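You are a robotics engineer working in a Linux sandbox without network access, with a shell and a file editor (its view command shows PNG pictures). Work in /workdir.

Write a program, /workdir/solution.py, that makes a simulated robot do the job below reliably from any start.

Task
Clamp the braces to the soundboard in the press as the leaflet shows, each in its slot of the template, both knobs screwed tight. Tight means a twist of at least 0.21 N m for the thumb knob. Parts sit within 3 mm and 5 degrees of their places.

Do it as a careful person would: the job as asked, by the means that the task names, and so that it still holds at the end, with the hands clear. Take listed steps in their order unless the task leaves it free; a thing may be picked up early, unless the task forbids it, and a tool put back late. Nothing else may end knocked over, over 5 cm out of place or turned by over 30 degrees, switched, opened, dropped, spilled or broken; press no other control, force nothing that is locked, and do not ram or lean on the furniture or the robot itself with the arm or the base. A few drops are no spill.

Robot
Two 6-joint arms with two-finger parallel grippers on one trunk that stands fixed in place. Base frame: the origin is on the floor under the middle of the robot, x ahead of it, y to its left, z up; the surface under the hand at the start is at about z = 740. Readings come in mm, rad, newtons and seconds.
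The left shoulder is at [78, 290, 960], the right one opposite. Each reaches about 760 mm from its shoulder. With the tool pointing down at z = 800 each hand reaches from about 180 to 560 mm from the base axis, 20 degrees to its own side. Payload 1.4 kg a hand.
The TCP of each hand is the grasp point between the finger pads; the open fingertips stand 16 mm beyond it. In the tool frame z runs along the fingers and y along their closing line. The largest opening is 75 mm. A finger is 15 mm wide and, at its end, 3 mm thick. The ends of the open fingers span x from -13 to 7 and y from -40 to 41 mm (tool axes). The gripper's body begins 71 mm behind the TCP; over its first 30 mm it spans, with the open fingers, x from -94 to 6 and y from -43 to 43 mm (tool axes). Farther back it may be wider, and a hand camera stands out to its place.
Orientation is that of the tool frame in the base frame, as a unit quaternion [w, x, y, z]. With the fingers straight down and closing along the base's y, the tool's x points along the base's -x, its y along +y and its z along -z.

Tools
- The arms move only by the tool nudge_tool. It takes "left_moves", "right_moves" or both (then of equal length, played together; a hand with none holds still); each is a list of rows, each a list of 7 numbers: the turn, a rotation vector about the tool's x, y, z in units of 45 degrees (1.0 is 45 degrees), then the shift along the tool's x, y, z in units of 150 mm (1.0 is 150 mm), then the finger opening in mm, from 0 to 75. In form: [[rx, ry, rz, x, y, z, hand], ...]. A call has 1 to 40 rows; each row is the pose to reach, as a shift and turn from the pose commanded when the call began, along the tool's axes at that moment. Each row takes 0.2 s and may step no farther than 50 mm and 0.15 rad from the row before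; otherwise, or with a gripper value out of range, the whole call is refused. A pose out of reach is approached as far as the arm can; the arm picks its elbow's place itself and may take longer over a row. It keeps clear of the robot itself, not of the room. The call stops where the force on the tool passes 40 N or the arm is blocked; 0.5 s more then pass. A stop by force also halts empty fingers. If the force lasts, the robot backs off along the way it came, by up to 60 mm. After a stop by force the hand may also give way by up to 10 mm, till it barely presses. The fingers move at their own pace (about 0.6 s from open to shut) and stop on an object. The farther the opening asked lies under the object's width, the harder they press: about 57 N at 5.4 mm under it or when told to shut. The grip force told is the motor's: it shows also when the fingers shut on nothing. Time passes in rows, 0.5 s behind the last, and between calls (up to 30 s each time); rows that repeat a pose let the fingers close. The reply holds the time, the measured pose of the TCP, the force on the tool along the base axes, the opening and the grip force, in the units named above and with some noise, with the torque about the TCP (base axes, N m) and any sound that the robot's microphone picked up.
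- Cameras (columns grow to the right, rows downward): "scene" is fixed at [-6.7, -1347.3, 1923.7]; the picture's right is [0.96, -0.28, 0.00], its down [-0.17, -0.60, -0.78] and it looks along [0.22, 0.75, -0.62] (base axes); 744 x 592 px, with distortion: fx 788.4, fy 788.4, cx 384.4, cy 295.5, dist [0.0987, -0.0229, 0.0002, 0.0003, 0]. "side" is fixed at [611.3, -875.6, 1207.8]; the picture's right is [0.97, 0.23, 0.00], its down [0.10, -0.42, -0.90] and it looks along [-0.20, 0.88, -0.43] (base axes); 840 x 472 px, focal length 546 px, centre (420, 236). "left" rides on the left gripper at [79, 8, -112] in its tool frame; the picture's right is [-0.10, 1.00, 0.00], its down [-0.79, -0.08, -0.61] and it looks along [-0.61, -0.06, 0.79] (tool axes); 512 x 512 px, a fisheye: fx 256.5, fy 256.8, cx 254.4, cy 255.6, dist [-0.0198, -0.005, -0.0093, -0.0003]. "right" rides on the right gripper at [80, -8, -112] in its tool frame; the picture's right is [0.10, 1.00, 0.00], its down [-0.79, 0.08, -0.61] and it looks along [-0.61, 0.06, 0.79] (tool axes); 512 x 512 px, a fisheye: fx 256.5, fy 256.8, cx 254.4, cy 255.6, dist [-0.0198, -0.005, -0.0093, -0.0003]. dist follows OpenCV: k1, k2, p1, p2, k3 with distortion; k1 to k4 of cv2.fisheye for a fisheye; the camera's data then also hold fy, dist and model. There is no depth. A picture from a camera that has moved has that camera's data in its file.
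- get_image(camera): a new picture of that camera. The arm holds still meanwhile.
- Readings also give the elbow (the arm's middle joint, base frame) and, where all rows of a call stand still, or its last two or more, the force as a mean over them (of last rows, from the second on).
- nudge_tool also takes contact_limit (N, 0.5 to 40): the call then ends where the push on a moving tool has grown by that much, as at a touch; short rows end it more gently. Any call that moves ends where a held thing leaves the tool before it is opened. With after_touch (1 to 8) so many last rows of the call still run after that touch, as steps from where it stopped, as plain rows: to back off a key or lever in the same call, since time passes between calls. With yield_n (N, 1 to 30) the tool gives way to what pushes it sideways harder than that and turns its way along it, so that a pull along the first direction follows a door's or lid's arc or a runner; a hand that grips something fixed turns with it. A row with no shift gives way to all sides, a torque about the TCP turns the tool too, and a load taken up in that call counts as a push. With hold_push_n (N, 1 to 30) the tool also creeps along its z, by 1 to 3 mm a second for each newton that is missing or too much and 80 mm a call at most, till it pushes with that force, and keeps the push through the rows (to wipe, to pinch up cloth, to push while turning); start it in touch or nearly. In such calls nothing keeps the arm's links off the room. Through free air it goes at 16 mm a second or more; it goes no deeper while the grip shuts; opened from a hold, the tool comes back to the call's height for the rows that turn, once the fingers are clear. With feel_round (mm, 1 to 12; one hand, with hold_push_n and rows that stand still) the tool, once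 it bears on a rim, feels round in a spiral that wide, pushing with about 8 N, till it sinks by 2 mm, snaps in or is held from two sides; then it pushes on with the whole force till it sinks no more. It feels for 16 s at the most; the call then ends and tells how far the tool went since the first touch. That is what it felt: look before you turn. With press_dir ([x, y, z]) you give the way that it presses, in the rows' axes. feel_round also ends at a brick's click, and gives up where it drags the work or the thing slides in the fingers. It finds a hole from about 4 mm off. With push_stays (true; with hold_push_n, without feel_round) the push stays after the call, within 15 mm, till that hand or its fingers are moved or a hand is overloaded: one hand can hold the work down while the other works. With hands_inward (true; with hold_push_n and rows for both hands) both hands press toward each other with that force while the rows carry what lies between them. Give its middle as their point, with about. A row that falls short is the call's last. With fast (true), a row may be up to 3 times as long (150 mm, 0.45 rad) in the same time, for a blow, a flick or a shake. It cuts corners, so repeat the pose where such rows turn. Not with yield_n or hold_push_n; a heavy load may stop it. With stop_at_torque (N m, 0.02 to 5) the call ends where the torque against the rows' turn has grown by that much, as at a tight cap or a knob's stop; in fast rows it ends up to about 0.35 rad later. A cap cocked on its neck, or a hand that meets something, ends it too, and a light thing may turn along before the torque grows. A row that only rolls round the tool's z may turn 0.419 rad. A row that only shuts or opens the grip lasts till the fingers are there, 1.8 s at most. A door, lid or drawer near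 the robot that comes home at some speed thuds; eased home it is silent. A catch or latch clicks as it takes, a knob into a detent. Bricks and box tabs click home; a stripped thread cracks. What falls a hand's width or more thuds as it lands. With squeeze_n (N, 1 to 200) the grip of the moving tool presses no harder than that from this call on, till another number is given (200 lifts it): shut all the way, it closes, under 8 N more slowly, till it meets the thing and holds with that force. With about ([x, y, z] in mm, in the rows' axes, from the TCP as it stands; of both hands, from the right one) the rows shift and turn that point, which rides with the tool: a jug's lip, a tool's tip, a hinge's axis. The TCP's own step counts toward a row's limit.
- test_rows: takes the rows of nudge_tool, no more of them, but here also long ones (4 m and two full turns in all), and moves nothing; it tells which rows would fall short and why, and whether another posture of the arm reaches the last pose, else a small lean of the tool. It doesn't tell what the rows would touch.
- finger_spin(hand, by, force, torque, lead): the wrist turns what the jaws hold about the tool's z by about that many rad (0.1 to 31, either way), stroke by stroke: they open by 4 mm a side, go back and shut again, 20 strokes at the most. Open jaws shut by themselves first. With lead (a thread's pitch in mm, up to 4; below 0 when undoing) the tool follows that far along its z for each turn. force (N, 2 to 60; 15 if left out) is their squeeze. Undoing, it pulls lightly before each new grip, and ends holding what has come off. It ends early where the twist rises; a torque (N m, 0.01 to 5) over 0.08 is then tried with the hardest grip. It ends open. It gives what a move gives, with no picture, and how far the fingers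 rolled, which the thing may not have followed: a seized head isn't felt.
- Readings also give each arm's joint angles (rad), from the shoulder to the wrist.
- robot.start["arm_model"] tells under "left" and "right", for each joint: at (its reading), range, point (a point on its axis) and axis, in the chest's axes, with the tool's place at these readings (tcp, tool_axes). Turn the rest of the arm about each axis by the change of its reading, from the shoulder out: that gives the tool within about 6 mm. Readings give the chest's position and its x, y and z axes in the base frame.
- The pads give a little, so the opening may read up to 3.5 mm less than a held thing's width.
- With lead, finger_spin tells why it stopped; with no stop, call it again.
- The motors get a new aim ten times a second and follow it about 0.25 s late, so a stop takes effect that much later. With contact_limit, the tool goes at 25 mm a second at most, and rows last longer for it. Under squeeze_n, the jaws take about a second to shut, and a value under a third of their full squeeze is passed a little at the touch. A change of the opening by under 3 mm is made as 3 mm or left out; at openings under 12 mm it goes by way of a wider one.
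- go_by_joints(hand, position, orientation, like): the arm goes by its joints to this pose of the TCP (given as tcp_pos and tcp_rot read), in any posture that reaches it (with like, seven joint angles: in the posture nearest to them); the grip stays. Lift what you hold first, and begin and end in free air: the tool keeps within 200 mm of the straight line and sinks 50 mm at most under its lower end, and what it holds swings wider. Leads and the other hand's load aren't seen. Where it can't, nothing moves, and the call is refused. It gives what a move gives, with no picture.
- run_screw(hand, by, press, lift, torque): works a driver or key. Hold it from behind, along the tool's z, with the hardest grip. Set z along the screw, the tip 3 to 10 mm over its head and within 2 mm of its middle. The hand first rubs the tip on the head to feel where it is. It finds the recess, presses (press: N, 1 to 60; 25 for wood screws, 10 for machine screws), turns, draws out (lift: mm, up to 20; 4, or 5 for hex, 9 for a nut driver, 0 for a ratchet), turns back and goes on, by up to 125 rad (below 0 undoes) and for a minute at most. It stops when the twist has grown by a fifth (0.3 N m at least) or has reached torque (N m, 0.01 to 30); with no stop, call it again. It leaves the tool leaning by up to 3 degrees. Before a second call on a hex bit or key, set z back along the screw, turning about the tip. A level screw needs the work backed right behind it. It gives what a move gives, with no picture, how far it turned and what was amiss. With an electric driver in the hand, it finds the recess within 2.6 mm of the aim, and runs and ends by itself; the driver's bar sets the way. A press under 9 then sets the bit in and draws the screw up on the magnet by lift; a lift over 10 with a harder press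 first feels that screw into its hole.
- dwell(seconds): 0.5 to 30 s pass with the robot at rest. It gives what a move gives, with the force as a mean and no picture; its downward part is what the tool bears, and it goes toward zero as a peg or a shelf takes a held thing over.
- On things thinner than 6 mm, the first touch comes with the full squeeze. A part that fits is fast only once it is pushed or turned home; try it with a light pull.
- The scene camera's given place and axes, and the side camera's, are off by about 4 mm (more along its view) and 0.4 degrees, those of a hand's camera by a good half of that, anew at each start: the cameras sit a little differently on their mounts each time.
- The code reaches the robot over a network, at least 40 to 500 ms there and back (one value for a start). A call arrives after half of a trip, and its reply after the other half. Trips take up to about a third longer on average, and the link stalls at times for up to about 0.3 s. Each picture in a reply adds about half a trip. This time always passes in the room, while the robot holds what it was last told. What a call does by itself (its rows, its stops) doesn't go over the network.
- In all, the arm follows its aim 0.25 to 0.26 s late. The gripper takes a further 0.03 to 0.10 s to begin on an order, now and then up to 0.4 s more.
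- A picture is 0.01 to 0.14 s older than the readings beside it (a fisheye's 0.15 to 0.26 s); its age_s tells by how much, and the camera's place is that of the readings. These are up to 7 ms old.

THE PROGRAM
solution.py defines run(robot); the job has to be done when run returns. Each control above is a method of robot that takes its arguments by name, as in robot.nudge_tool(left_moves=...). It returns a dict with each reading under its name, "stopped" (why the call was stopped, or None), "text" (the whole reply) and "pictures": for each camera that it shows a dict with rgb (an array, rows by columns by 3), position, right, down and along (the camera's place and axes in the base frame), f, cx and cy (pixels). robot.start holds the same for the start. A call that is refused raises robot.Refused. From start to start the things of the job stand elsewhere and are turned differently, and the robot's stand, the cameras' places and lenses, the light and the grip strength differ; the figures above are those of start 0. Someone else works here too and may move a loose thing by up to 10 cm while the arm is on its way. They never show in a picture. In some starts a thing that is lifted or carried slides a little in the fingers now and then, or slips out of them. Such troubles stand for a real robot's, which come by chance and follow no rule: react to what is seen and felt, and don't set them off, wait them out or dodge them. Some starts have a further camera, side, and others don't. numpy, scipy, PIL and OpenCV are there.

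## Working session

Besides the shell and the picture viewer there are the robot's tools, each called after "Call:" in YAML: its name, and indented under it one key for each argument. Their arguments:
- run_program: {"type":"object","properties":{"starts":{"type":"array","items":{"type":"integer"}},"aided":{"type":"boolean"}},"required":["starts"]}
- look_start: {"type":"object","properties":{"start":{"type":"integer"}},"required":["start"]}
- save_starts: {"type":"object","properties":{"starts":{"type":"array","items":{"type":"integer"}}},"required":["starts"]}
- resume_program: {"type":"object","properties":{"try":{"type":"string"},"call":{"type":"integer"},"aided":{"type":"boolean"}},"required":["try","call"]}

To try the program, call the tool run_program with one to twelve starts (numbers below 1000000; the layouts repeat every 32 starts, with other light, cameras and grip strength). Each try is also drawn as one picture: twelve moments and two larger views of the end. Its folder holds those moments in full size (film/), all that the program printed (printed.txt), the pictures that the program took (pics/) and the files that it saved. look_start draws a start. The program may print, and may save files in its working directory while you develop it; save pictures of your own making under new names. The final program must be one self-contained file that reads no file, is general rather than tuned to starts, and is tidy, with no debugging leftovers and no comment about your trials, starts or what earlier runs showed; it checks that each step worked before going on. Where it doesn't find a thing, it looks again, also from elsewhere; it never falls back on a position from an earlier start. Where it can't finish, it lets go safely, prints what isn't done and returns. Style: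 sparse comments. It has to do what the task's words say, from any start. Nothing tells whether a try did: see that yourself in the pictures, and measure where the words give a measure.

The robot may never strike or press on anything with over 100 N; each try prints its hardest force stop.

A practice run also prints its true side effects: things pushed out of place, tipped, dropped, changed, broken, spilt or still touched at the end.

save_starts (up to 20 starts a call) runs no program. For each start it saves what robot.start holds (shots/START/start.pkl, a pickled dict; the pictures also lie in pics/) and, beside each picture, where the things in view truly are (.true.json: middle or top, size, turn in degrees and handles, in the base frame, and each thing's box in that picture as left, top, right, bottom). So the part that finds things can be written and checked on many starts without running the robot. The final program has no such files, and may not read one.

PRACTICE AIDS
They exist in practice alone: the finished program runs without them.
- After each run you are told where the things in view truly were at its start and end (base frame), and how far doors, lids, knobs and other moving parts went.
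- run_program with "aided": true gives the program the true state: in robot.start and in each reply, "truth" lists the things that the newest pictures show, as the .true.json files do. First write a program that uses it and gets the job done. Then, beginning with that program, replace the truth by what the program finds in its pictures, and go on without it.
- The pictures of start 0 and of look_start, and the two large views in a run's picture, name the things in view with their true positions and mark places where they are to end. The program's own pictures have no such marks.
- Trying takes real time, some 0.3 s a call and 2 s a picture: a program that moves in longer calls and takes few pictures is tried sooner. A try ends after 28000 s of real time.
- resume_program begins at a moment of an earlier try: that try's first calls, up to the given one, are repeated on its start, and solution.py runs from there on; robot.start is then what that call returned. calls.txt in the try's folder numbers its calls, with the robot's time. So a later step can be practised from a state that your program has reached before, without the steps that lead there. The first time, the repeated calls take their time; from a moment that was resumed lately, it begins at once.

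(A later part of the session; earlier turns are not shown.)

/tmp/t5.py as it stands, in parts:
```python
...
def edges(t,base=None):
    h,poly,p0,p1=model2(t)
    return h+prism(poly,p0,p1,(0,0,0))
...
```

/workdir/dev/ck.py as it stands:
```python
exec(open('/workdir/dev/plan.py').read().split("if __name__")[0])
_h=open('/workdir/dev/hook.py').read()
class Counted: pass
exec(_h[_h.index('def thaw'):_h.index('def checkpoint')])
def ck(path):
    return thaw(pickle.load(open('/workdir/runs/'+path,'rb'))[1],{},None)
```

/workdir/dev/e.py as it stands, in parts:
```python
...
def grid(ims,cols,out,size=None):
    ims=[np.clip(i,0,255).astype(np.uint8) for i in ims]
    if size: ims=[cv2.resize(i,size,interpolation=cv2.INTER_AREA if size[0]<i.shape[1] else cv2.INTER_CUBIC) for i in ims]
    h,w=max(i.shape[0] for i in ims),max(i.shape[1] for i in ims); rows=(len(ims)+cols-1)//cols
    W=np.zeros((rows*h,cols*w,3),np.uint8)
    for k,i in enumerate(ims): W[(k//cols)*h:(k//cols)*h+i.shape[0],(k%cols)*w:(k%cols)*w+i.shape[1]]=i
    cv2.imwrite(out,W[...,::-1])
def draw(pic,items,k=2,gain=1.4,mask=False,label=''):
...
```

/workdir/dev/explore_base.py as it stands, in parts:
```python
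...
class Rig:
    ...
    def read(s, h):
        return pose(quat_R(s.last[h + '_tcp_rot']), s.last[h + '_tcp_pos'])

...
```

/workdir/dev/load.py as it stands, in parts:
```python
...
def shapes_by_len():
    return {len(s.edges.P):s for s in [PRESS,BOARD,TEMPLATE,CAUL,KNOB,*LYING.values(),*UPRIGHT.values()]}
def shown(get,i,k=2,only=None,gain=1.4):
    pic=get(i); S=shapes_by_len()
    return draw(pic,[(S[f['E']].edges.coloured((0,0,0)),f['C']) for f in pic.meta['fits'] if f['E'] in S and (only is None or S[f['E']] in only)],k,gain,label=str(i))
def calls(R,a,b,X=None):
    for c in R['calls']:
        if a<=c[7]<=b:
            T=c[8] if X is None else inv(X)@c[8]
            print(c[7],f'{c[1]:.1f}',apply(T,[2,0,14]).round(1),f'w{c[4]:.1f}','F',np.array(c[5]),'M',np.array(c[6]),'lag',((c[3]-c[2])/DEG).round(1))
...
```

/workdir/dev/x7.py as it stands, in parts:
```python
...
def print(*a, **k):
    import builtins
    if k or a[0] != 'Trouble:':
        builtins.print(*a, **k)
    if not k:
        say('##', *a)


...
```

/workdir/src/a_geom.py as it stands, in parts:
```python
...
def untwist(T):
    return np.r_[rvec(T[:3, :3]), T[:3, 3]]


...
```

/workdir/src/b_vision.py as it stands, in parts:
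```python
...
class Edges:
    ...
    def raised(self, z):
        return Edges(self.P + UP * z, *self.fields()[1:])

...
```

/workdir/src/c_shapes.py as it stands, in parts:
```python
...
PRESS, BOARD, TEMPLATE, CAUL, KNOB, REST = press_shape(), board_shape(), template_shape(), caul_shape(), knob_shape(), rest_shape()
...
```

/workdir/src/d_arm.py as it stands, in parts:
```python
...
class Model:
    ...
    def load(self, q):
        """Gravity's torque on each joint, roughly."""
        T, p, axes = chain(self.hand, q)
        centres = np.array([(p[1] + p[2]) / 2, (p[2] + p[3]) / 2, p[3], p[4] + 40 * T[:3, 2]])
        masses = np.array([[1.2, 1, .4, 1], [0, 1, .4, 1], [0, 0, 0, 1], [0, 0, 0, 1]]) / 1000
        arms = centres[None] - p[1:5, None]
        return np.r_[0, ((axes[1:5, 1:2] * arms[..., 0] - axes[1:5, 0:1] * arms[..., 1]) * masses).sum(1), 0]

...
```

View /tmp/v.png

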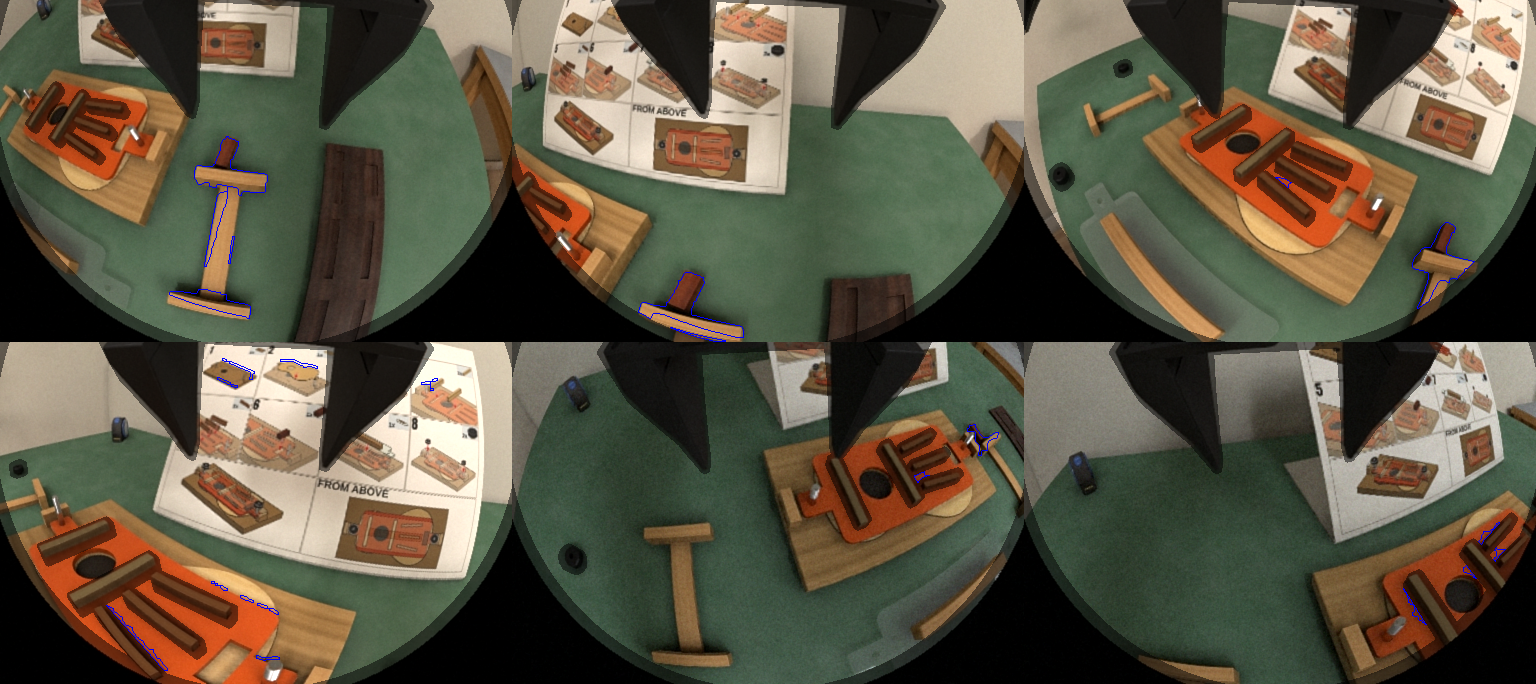

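```bash
cd /workdir; cat > /tmp/a.py <<'EOF'
exec(open('/workdir/dev/st.py').read())
R,get=load('048_start192')
ims=[shown(get,i,1) for i in (46,58,59,61)]
R,get=load('048_start196')
ims+=[shown(get,i,1) for i in (116,117)]
grid(ims,3,'/tmp/v.png')
calls(R,436,451)
EOF
python3 /tmp/a.py
```

```text
437 800.9 [266.8 510.  926.7] w75.1 F [-0.5  0.6 -0.2] M [ 0.    0.01 -0.04] lag [ 77.3  38.9 -47.6 -22.6  -0.6   1. ]
438 805.1 [ 728.9 -234.1  823.5] w75.1 F [4.  0.8 0.2] M [0.03 0.02 0.  ] lag [-50.8 -59.5  70.1  34.2  -1.   -1.3]
440 809.1 [ 748.6 -250.   838.9] w75.1 F [4.1 0.5 0.2] M [-0.06  0.    0.02] lag [ 0.8  3.  -7.2  9.4 -1.4 -0.5]
442 813.2 [ 745.7 -244.1  761.1] w54.0 F [ 7.4  0.9 -1.6] M [-0.01  0.04  0.  ] lag [-0.4 -4.6 -8.2 11.9  0.5  0.5]
443 815.9 [ 748.  -243.6  766.3] w54.0 F [ 0.   0.7 -1.8] M [-0.02  0.01 -0.03] lag [-0.1  0.2 -1.2  0.8 -0.3  0.3]
444 818.2 [ 747.2 -242.5  757.5] w54.0 F [ 2.5 -0.3 -0.6] M [ 0.    0.05 -0.02] lag [ 0.1 -0.7 -1.2  1.5  0.4 -0.5]
445 820.5 [ 750.8 -242.7  763.8] w54.0 F [-5.3  0.2  0.1] M [ 0.01 -0.07  0.01] lag [-0.1  0.3 -0.3  0.4 -0.4 -0. ]
446 823.1 [ 752.6 -243.3  768.6] w54.0 F [1.5 0.1 0. ] M [ 0.01 -0.03  0.01] lag [-0.  -0.2  1.6 -0.7 -0.2 -0.1]
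447 825.7 [ 747.5 -244.7  756.4] w54.0 F [ 1.5  0.3 -1.6] M [ 0.02  0.01 -0.02] lag [ 0.1 -0.3  0.  -0.3  0.2  0.2]
448 828.3 [ 747.9 -244.2  756.7] w0.0 F [ 0.   0.1 -1. ] M [-0.06  0.05 -0.02] lag [ 0.   0.2 -0.9  0.6  0.  -0. ]
449 829.7 [ 748.  -244.1  756.8] w53.7 F [ 0.4 -0.2 -0.3] M [-0.02 -0.02  0.01] lag [ 0.   0.2 -0.9  0.6  0.  -0. ]
450 831.0 [ 748.  -244.2  756.8] w61.8 F [-0.1  0.9  0.1] M [-0.03 -0.02 -0.01] lag [ 0.   0.2 -0.9  0.6  0.  -0. ]
451 835.4 [ 745.8 -243.8  804.9] w61.8 F [-4.3  0.  -0.8] M [-0.01  0.01  0.02] lag [ 0.   4.2  2.5 -7.7  0.  -0. ]
```

View /tmp/v.png

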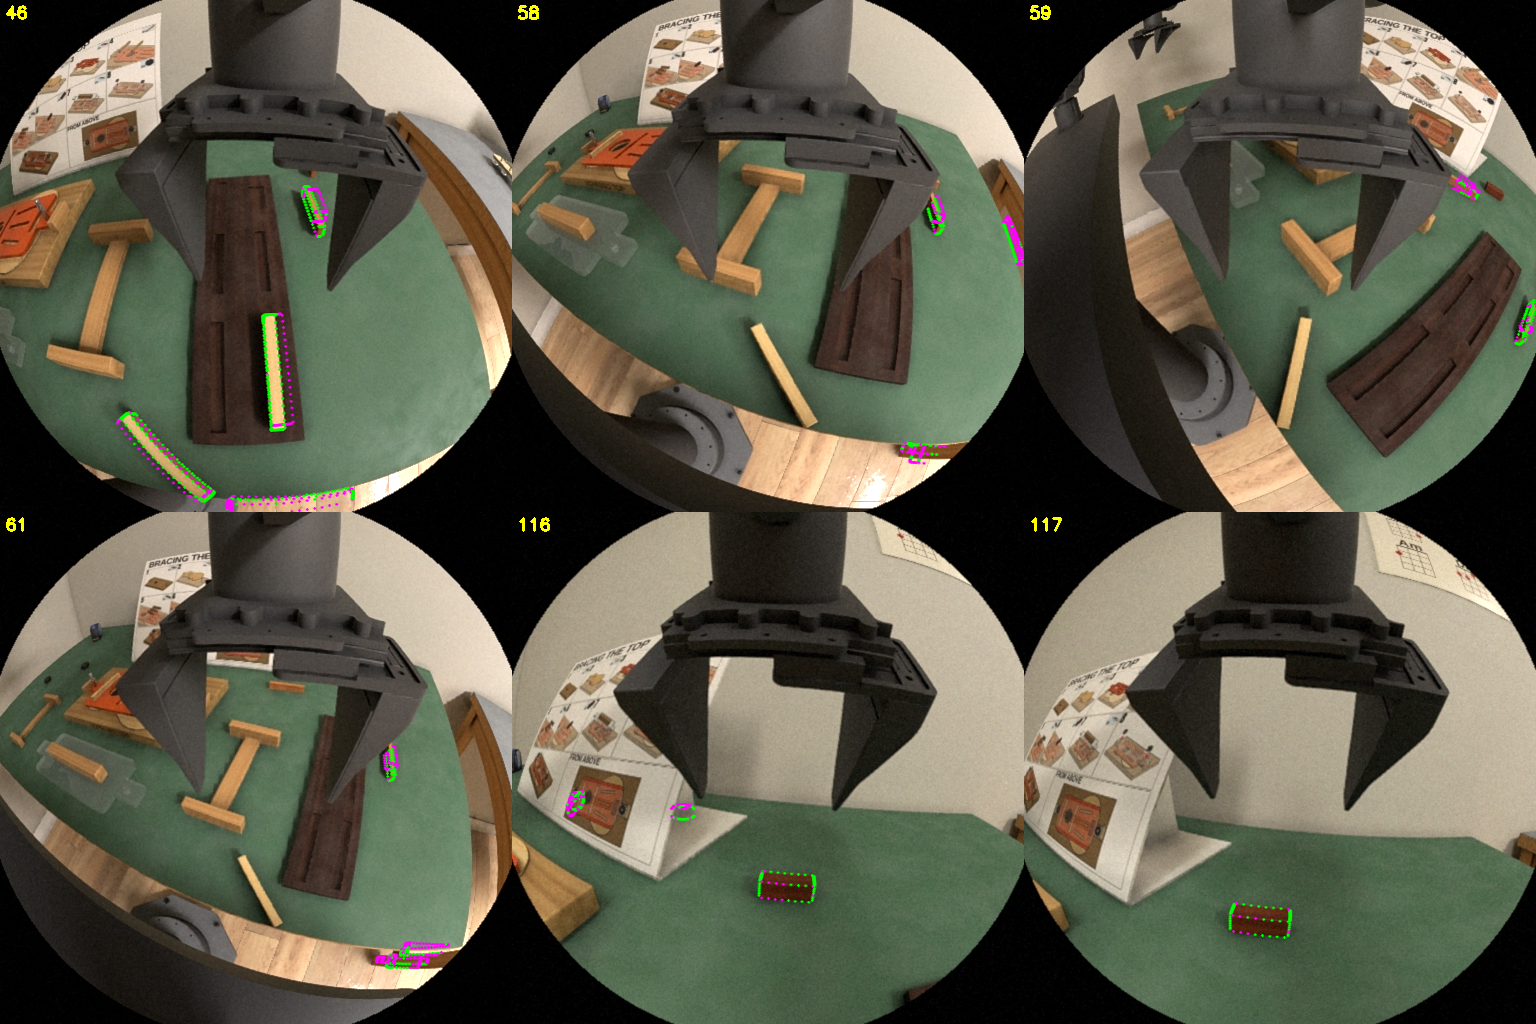

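```bash
cd /workdir; cat src/a_geom.py | sed -n 75,194p; cat src/d_arm.py
```

```text
def apply(T, P):
    return np.asarray(P, float) @ T[:3, :3].T + T[:3, 3]


def twist(x):
    return pose(rot(x[:3]), x[3:6])


def untwist(T):
    return np.r_[rvec(T[:3, :3]), T[:3, 3]]


def adjoint(T):
    """Carries a twist from the frame T to the frame that T is given in."""
    R, p = T[:3, :3], T[:3, 3]
    A = np.zeros((6, 6))
    A[:3, :3] = A[3:, 3:] = R
    A[3:, :3] = np.array([[0, -p[2], p[1]], [p[2], 0, -p[0]], [-p[1], p[0], 0]]) @ R
    return A


def spread(turn, move):
    """Covariance of a twist from deviations in degrees and mm."""
    return np.diag(np.r_[np.ones(3) * turn * DEG, np.ones(3) * move] ** 2)


def carried(cov, T):
    A = adjoint(T)
    return A @ cov @ A.T


def apart(A, B):
    return float(np.linalg.norm(A[:2, 3] - B[:2, 3]))


def rect(a, b, x=0.0, y=0.0, turn=0.0):
    return np.array([[-a, -b], [a, -b], [a, b], [-a, b]]) / 2 @ rz(turn)[:2, :2].T + [x, y]


def circle(r, x=0.0, y=0.0, n=48):
    a = np.arange(n) * 2 * np.pi / n
    return np.c_[x + r * np.cos(a), y + r * np.sin(a)]


def lifted(poly, z):
    return np.c_[poly, np.full(len(poly), z)]


def resample(poly, step, gap=0.0):
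    """Points along a closed polygon with their tangents, kept a gap away from its corners."""
    d = np.roll(poly, -1, 0) - poly
    seg = np.linalg.norm(d, axis=1)
    a, tan, seg = poly[seg > 1e-6], unit(d[seg > 1e-6]), seg[seg > 1e-6]
    ends = np.r_[0, np.cumsum(seg)]
    n = max(1, round(ends[-1] / step))
    s = (np.arange(n) + .5) * ends[-1] / n
    sharp = ends[:-1][(tan * np.roll(tan, 1, 0)).sum(1) < .8]
    if gap and len(sharp):
        s = s[np.abs(s[:, None] - np.r_[sharp, sharp + ends[-1]]).min(1) > gap]
    i = np.searchsorted(ends, s) - 1
    return a[i] + tan[i] * (s - ends[i])[:, None], tan[i]


# Arm kinematics

SIDE = {'left': 1, 'right': -1}
SHOULDER = {hand: np.array([60.0, 300.0 * side, 960.0]) for hand, side in SIDE.items()}
UPPER, FORE, WRIST = 264.0, float(np.hypot(245, 60)), 74.0
CRANK = float(np.arctan2(60, 245))
TOOL = np.array([44.0, 0.0, 166.3])
Q_MIN = np.array([-2.583, -1.536, 0.035, -1.536, 0.035, -2.059]) + .02
Q_MAX = np.array([3.019, 2.059, 3.054, 1.536, 3.107, 2.059]) - .02
Q_MIN[2] = CRANK + .2
DOWN = np.diag([-1.0, 1.0, -1.0])


def chain(hand, q):
    """Tool pose, joint points and joint axes for six joint angles."""
    s = SIDE[hand]
    R = rz(-s * q[0])
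    p0 = SHOULDER[hand]
    p1 = p0 + R[:, 0] * 20
    y = R[:, 1]
    R = R @ ry(q[1])
    p2 = p1 + R[:, 2] * UPPER
    R = R @ ry(q[2] - np.pi / 2)
    p3 = p2 + R @ [245, 0, 60]
    R = R @ ry(q[3] - np.pi / 2)
    p4 = p3 - R[:, 2] * WRIST
    roll = s * R[:, 0]
    R = R @ rx(s * (q[4] - np.pi / 2))
    spin = s * R[:, 2]
    R = R @ rz(s * q[5]) @ DOWN
    return pose(R, p4 + R @ TOOL), np.array([p0, p1, p2, p3, p4, p4]), np.array([-s * UP, y, y, y, roll, spin])


def joints(hand, T):
    """Joint angles for tool poses (any leading axes), and the mm of stretch that the arm has left."""
    s = SIDE[hand]
    R = T[..., :3, :3]
    w = T[..., :3, 3] - R @ TOOL - SHOULDER[hand]
    a = np.arctan2(w[..., 1], w[..., 0])
    c, n = np.cos(a)[..., None], np.sin(a)[..., None]
    out, across = c * R[..., 0, :] + n * R[..., 1, :], c * R[..., 1, :] - n * R[..., 0, :]
    pitch = np.arctan2(-out[..., 2], -R[..., 2, 2])
    roll = np.arcsin(np.clip(across[..., 2], -1, 1))
    spin = np.arctan2(-across[..., 0], across[..., 1])
    u = np.hypot(w[..., 0], w[..., 1]) - 20 + WRIST * np.sin(pitch)
    v = w[..., 2] + WRIST * np.cos(pitch)
    d = np.hypot(u, v)
    bend = np.arccos(np.clip((d * d - UPPER ** 2 - FORE ** 2) / (2 * UPPER * FORE), -1, np.cos(.2)))
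    lift = np.arctan2(u, v) - np.arctan2(FORE * np.sin(bend), UPPER + FORE * np.cos(bend))
    q = [-s * a, lift, bend + CRANK, pitch + np.pi - lift - bend - CRANK, np.pi / 2 + s * roll, s * spin]
    return np.stack(q, -1), UPPER + FORE - d


def screws(points, axes):
    return np.vstack([axes.T, np.cross(points, axes).T])


# The arms

class Model:
    """Where a hand truly is: the read chain with a displaced base, joint offsets, sag, gains and a camera mount."""
    DOUBT = np.r_[np.array([1, 1, 2]) * DEG, 8, 8, 8, np.array([2.5] * 5 + [1, 1, 4, 4] + [.2] * 6 + [.2] * 3) * DEG, .7, .7, .7]
    PLAY = np.array([.13, .04, .04, .06, .13, .13]) * DEG

    def __init__(self, hand):
        self.hand, self.mount = hand, MOUNT[hand]
        self.par, self.cov = np.zeros(len(self.DOUBT)), np.diag(self.DOUBT ** 2)

    def load(self, q):
        """Gravity's torque on each joint, roughly."""
        T, p, axes = chain(self.hand, q)
        centres = np.array([(p[1] + p[2]) / 2, (p[2] + p[3]) / 2, p[3], p[4] + 40 * T[:3, 2]])
        masses = np.array([[1.2, 1, .4, 1], [0, 1, .4, 1], [0, 0, 0, 1], [0, 0, 0, 1]]) / 1000
        arms = centres[None] - p[1:5, None]
        return np.r_[0, ((axes[1:5, 1:2] * arms[..., 0] - axes[1:5, 0:1] * arms[..., 1]) * masses).sum(1), 0]

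    def terms(self, q):
        return np.c_[np.eye(6)[:, 1:], np.diag(self.load(q))[:, 1:5], np.diag(q - [0, .8, 1.3, .7, 1.57, 0])]

    def base(self):
        return shift(*SHOULDER[self.hand]) @ twist(self.par[:6]) @ shift(*-SHOULDER[self.hand])

    def chain(self, q):
        T, p, axes = chain(self.hand, q + self.terms(q) @ self.par[6:-6])
        base = self.base()
        return base @ T, screws(apply(base, p), axes @ base[:3, :3].T)

    def tool(self, q):
        return self.chain(q)[0]

    def eye(self):
        return self.mount @ twist(self.par[-6:])

    def camera(self, q):
        """The camera's pose, its derivatives by the parameters, and its scatter from play, as twists in the room."""
        T, S = self.chain(q)
        T = T @ self.eye()
        J = np.c_[adjoint(shift(*SHOULDER[self.hand])), S @ self.terms(q), adjoint(T)]
        return T, J, (S * self.PLAY ** 2) @ S.T + carried(spread(.04, .2), T)

    def solve(self, T):
        """The joint readings at which the tool is at T, or as near as the arm gets."""
        q = np.clip(joints(self.hand, T)[0], Q_MIN, Q_MAX)
        for _ in range(3):
            q = np.clip(joints(self.hand, T @ inv(self.tool(q)) @ chain(self.hand, q)[0])[0], Q_MIN, Q_MAX)
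        return q


def calibrate(models, views, press):
    """Fits both arms' models and the press's place to views (hand, joints, fit, z); those with a z only tell level and height."""
    n = len(Model.DOUBT)
    prior = np.diag(np.r_[Model.DOUBT, Model.DOUBT, .3, 100, 100] ** -2.0)
    for _ in range(3):
        H, g = prior.copy(), -prior @ np.r_[models['left'].par, models['right'].par, 0, 0, 0]
        for hand, q, fit, z in views:
            T, J, scatter = models[hand].camera(q)
            seen = T @ fit.C
            X = press if z is None else flat(*seen[:2, 3], z, yaw_of(seen))
            A = adjoint(inv(X))
            cov = A @ scatter @ A.T + np.linalg.inv(fit.info + np.linalg.inv(spread(20, 200)))
            if z is not None:
                cov += spread(np.array([.15, .15, 60]), [500, 500, .6])
            D = np.zeros((6, 2 * n + 3))
            D[:, (0 if hand == 'left' else n):][:, :n] = A @ J
            D[2:5, -3:] = -np.eye(3) * (z is None)
            r, W = untwist(inv(X) @ seen), np.linalg.inv(cov)
            predicted = cov + A @ J @ models[hand].cov @ J.T @ A.T
            W /= max(1, r @ np.linalg.solve(predicted, r) / 20)
            H += D.T @ W @ D
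            g -= D.T @ W @ r
        cov = np.linalg.inv(H)
        x = cov @ g
        for hand, at in (('left', 0), ('right', n)):
            models[hand].par += x[at:at + n]
        press = press @ flat(x[-2], x[-1], 0, x[-3])
    cov = np.linalg.inv(H[:-3, :-3])
    models['left'].cov, models['right'].cov = cov[:n, :n], cov[n:, n:]
    return press


class Arm:
    """Moves one arm by its joints and leads each of them past its friction."""
    SCATTER = np.array([.1, .16, .26, .2, .13, .13]) * DEG
    FRICTION, LOAD_FRICTION, SAG = np.array([[.49, .47, .69, .57, .76, .64], [0, .97, 0, 3.9, 5, 0], [0, .22, .22, .9, 5.5, 0]]) * DEG
    GIVE = np.array([0, .56, .85, 4.5, 4.6, 4.5]) * DEG / 1000
    SUBSETS = [np.array(s, bool) for s in itertools.product((0, 1), repeat=6)]

    def __init__(self, robot, hand):
        self.robot, self.hand, self.model = robot, hand, Model(hand)
        self.drag, self.bias = np.zeros(6), np.zeros(6)
        self.opening, self.held, self.fingers = 75.0, None, []
        self.gains = white_balance(Picture(robot.start['pictures'][hand]), hand)
        self.note(robot.start)
        self.aim = self.q.copy()

    def note(self, reply):
        q = np.array(reply[self.hand + '_joint angles'], float)[[0, 1, 3, 4, 5, 6]]
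        T, points, axes = chain(self.hand, q)
        J = np.cross(axes, T[:3, 3] - points).T
        miss = reply[self.hand + '_tcp_pos'] - T[:3, 3]
        self.q = q + np.linalg.solve(J.T @ J + np.eye(6) * 300 ** 2, J.T @ miss)
        self.width = float(reply[self.hand + '_width'])
        self.force, self.torque = np.array(reply[self.hand + '_force']), np.array(reply[self.hand + '_ft_torque'])

    def tool(self):
        return self.model.tool(self.q)

    def stretched(self):
        """Whether the elbow is so nearly straight that it is slow to take up a new aim."""
        return self.q[2] < CRANK + 36 * DEG

    def holds(self):
        return bool(self.held) and self.width > self.held.grasp.span - 5

    def twist_about(self, point):
        """The torque on the tool about the vertical through a point."""
        return self.torque[2] + np.cross(self.tool()[:3, 3] - point, self.force)[2] / 1000

    def anchor(self):
        """Sets the commanded pose to the present one; only in free air."""
        q = np.clip(self.q, Q_MIN, Q_MAX)
        T = chain(self.hand, q)[0]
        x, y, z, w = Rotation.from_matrix(T[:3, :3]).as_quat().tolist()
        self.note(self.robot.go_by_joints(hand=self.hand, position=T[:3, 3].tolist(), orientation=[w, x, y, z], like=np.insert(q, 2, 0).tolist()))
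        self.aim = q

    def send(self, aims, pace=1.0, **options):
        """Plays joint aims, with rows in between where a step would be too long."""
        path, last = [], self.aim
        for aim in np.clip(aims, Q_MIN, Q_MAX):
            poses = [chain(self.hand, q)[0] for q in np.linspace(last, aim, 5)]
            steps = np.array([untwist(inv(a) @ b) for a, b in zip(poses, poses[1:])])
            n = 4 * max(np.linalg.norm(steps[:, :3], axis=1).max() / .135, np.linalg.norm(steps[:, 3:], axis=1).max() / 44) / pace
            path += list(np.linspace(last, aim, int(n) + 2)[1:])
            last = aim
        while path:
            back, rows = inv(chain(self.hand, self.aim)[0]), []
            for q in path[:40]:
                x = untwist(back @ chain(self.hand, q)[0])
                if np.linalg.norm(x[:3]) > 2.9:
                    break
                rows.append([*(x[:3] / (45 * DEG)).tolist(), *(x[3:] / 150).tolist(), float(self.opening)])
            reply = self.robot.nudge_tool(**{self.hand + '_moves': rows}, **options)
            self.note(reply)
            self.aim, path = path[len(rows) - 1], path[len(rows):]
            if reply['stopped'] or 'out of reach' in reply['text']:
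                self.aim = self.q.copy()
                raise Trouble(f"the {self.hand} arm was stopped: {reply['stopped'] or 'out of reach'}")

    def led(self, q, way=0):
        """The aim that drags the joints to q while they move the given way, or rests them there."""
        load = self.model.load(q)
        aim = q + way * (self.FRICTION + self.LOAD_FRICTION * np.abs(load) + self.drag) - self.SAG * load + self.bias
        if self.held:
            T, points, axes = chain(self.hand, q)
            aim += self.GIVE * self.held.shape.weight * np.cross(axes, (T @ self.held.X)[:3, 3] - points)[:, 2]
        return aim

    def leading(self, path):
        """Aims for joint waypoints, with the friction taken up beforehand."""
        aims, last = [], self.q
        for q in path:
            way = np.sign(q - last) * (np.abs(q - last) > .02 * DEG)
            aims += [self.led(last + (q - last) * .02, way), self.led(q, way)]
            last = q
        return aims, way

    def follow(self, path, pace=1.0, learn=True):
        start, (aims, way), repeats = self.q, self.leading(path), 3 if self.stretched() else 1
        self.send(aims + [aims[-1]] * repeats + [self.led(path[-1])] * repeats, pace)
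        if learn:
            stuck = np.abs(self.q - start) < .3 * np.abs(path[-1] - start)
            miss = np.clip(path[-1] - self.q + .15 * DEG * way * stuck, -.5 * DEG, .5 * DEG)
            self.drag = np.clip(self.drag + .12 * miss * way, -.25 * DEG, .6 * DEG)
            self.bias = np.clip(self.bias + .18 * miss * np.abs(way), -DEG, DEG)

    def relax(self):
        """Stops pushing on whatever is in the way."""
        self.send([self.led(self.q)] * 2)

    def line(self, T, step=25.0):
        start = self.tool()
        turn, move = rvec(T[:3, :3] @ start[:3, :3].T), T[:3, 3] - start[:3, 3]
        n = 1 + int(max(np.linalg.norm(move) / step, np.linalg.norm(turn) / .2))
        return [self.model.solve(pose(rot(turn * k / n) @ start[:3, :3], start[:3, 3] + move * k / n)) for k in range(1, n + 1)]

    def rise(self, height, pace=.25):
        self.follow(self.line(shift(z=height) @ self.tool()), pace)

    def dipped(self, q, depth):
        """The joint angles that put the tool lower by the shoulder alone."""
        T, S = self.model.chain(q)
        return q - np.eye(6)[1] * depth / (adjoint(shift(*-T[:3, 3])) @ S)[5, 1]

    def motion(self, points):
        """Where points of the tool's frame are, how they move with the joints, and how the tool turns."""
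        T, S = self.model.chain(self.q)
        P = apply(T, points)
        return P, np.stack([S[3:] + np.cross(S[:3].T, p).T for p in P]), S[:3]

    def mend(self, measure, within, tries):
        """Creeps, by the joints that do it best, till the error is small; measure gives it with its derivative."""
        for k in range(tries):
            error, J = measure()
            if np.linalg.norm(error) < within * (1 + .6 * k / tries):
                break
            options = []
            for use in self.SUBSETS[1:]:
                step = np.zeros(6)
                step[use] = np.linalg.solve(J[:, use].T @ J[:, use] + np.eye(use.sum()) * 60, J[:, use].T @ error)
                step = np.clip(self.q + step, Q_MIN, Q_MAX) - self.q
                options.append((np.sum((error - J @ step) ** 2) + .6 * np.sum((J[:, use] * self.SCATTER[use]) ** 2), step))
            left, step = min(options, key=lambda o: o[0])
            if left > error @ error:
                break
            self.follow([self.q + step], .3)

    def settle(self, goal, within=1.0, weights=(.4, .4, .5, 1, 1, .8), tries=4):
        """Brings the fingertips to their place; the weights are per degree and per mm."""
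        tip, W = np.array([[0, 0, 12.0]]), np.asarray(weights) / [DEG, DEG, DEG, 1, 1, 1]

        def measure():
            P, J, turn = self.motion(tip)
            return W * np.r_[rvec(goal[:3, :3] @ self.tool()[:3, :3].T), (apply(goal, tip) - P)[0]], W[:, None] * np.vstack([turn, J[0]])

        self.mend(measure, within, tries)

    def grip(self, opening, **options):
        self.opening = float(np.clip(opening, 0, 75))
        self.send([self.aim if self.stretched() else self.led(self.q)] * 2, **options)

    def look(self):
        """A picture from this hand's camera, with the gripper masked."""
        pic = Picture(self.robot.get_image(camera=self.hand)['pictures'][self.hand], self.gains)
        pic.q, pic.hand = self.q.copy(), self.hand
        if self.width > 70 and len(self.fingers) < 7:
            self.learn_mount(pic)
        self.place_camera(pic)
        return pic.without(pic.shadow(finger_lumps(self.width) + BODY, inv(self.model.mount), 2))

    def place_camera(self, pic):
        pic.T, J, scatter = self.model.camera(pic.q)
        pic.cov = J @ self.model.cov @ J.T + scatter

    def learn_mount(self, pic):
        mount = MOUNT[self.hand]
        fit = Fit(pic, finger_edges(self.width), inv(mount), carried(spread(.2, 1.7), mount))
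        if fit.share > .7:
            self.fingers.append(untwist(mount @ fit.C))
            self.model.mount = inv(twist(np.median(self.fingers, 0))) @ mount
```

```bash
cd /workdir; cat > /tmp/a.py <<'EOF'
exec(open('/workdir/dev/st.py').read())
R,get=load('048_start216')
ims=[]
for i in (153,154,155,156,168,177):
    pic=get(i); F=pic.meta['fits']; S=shapes_by_len()
    items=[(KNOB.edges,F[0]['C'])] if F[0]['E']==len(KNOB.edges.P) else []
    items+=[(PRESS.edges+TEMPLATE.edges.raised(BOARD.top),F[-1]['C'])]
    ims.append(draw(pic,items,1,1.4,True,str(i)))
    print(i,[(f['E'],round(f['share'],2),f['good']) for f in F])
    print('   ',[untwist(pic.T@f['C']).round(3) for f in F if f['E']!=len(KNOB.edges.P)])
grid(ims,3,'/tmp/v.png')
calls(R,557,572)
EOF
python3 /tmp/a.py
```

```text
153 [(215, 0.89, 64), (215, 0.11, 8), (215, 0.04, 3), (215, 0.17, 12), (407, 0.65, 243)]
    [array([ -0.  ,  -0.  ,   1.57, 533.12, -62.34, 764.12])]
154 [(215, 0.89, 65), (215, 0.14, 10), (215, 0.11, 8), (215, 0.16, 12), (406, 0.67, 251)]
    [array([  0.  ,  -0.  ,   1.57, 532.92, -62.37, 764.21])]
155 [(215, 0.9, 60), (215, 0.75, 50), (215, 0.06, 4), (215, 0.18, 13), (393, 0.53, 190), (393, 0.51, 182), (393, 0.72, 237), (393, 0.72, 237)]
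    [array([ -0.  ,   0.  ,   1.57, 532.71, -62.54, 763.77]), array([ -0.  ,  -0.  ,   1.57, 532.25, -62.54, 763.56]), array([ -0.  ,   0.01,   1.56, 533.98, -62.25, 754.35]), array([ -0.01,   0.01,   1.56, 533.99, -62.24, 754.24])]
156 [(215, 0.93, 62), (215, 0.1, 7), (215, 0.1, 7), (215, 0.09, 6), (394, 0.58, 209), (394, 0.55, 199), (394, 0.54, 193), (394, 0.7, 236)]
    [array([  0.  ,  -0.  ,   1.56, 532.16, -62.19, 764.98]), array([ -0.  ,  -0.01,   1.57, 531.62, -62.13, 764.9 ]), array([ -0.  ,  -0.03,   1.56, 532.01, -62.41, 763.31]), array([ -0.  ,   0.01,   1.56, 533.39, -61.84, 755.42])]
168 [(215, 0.88, 57), (215, 0.91, 59), (215, 0.03, 2), (215, 0.04, 3), (400, 0.57, 204), (400, 0.55, 198), (400, 0.53, 191), (400, 0.67, 229)]
    [array([  0.  ,  -0.  ,   1.56, 532.12, -61.44, 764.1 ]), array([  0.  ,  -0.01,   1.57, 531.56, -61.4 , 764.05]), array([ -0.  ,  -0.03,   1.57, 531.88, -61.66, 762.27]), array([ -0.  ,   0.01,   1.56, 533.34, -61.13, 755.05])]
177 [(512, 0.09, 44), (512, 0.06, 29), (512, 0.08, 40), (512, 0.09, 48)]
    [array([ -0.  ,   0.  ,   1.53, 525.95, -67.79, 763.98]), array([  0.  ,   0.  ,   1.57, 531.87, -61.61, 763.6 ]), array([  0.  ,  -0.01,   1.55, 529.28, -67.54, 761.58]), array([ -0.02,  -0.03,   1.54, 526.42, -68.06, 761.65])]
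557 1000.1 [ 532.8 -191.6  823.1] w29.6 F [ 1.6 -0.8 -0.2] M [0.01 0.01 0.  ] lag [-0.1 -0.3 -0.3  0.1  0.   0.4]
559 1001.9 [ 533.1 -193.4  823. ] w29.6 F [ 1.   0.  -0.9] M [ 0.04  0.02 -0.01] lag [-0.1 -0.3 -0.3  0.1 -0.8 -0.4]
561 1004.2 [ 530.2 -194.1  814.6] w29.6 F [ 0.3 -0.6 -0.8] M [0.02 0.01 0.01] lag [-0.  -1.3 -0.5  0.   0.   0.1]
562 1007.9 [ 530.7 -193.7  810.5] w29.6 F [ 2.6  1.  -1.1] M [-0.26 -0.06  0.01] lag [-0.5  1.2 -4.3  4.4 -1.2 -0.1]
563 1011.6 [ 530.3 -192.4  810.3] w29.6 F [-0.6 -0.7  1.5] M [ 0.12 -0.02  0.  ] lag [-0.3 -1.4  1.4 -0.9 -0.4 -0.5]
564 1015.3 [ 530.9 -195.2  810.2] w29.6 F [-1.8  1.1  2.1] M [-0.07 -0.03 -0.01] lag [ 0.6  0.  -0.1 -0.8  0.3  1. ]
565 1019.2 [ 530.6 -193.2  810.2] w29.6 F [-3.2 -1.5  0.7] M [ 0.09 -0.05  0.01] lag [-0.6 -0.8  1.5 -2.5 -0.2 -0.4]
566 1022.7 [ 530.7 -193.7  810.2] w29.6 F [1.  1.  0.1] M [-0.21 -0.02  0.01] lag [-0.1  1.7 -3.1  1.4 -0.1  0.1]
567 1026.4 [ 530.4 -192.3  810.1] w29.6 F [-2.7 -1.1  1. ] M [ 0.02 -0.02  0.01] lag [-0.3 -1.5  2.8 -2.9 -0.4 -0.5]
568 1029.9 [ 531.1 -195.2  810.2] w29.5 F [1.4 1.  0.8] M [-0.24  0.   -0.03] lag [ 0.6  1.5 -2.8  1.2  0.3  0.9]
569 1033.4 [ 530.8 -193.7  810.1] w29.5 F [-0.5 -0.4  1.1] M [-0.01 -0.04  0.03] lag [-0.6 -0.8  1.6 -1.6 -0.3 -0.2]
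571 1036.0 [ 529.5 -193.4  811.4] w29.5 F [-0.4  0.  -7.5] M [-0.04  0.05  0.05] lag [-0.2  0.1  0.2 -1.4 -0.1  0.1]
```

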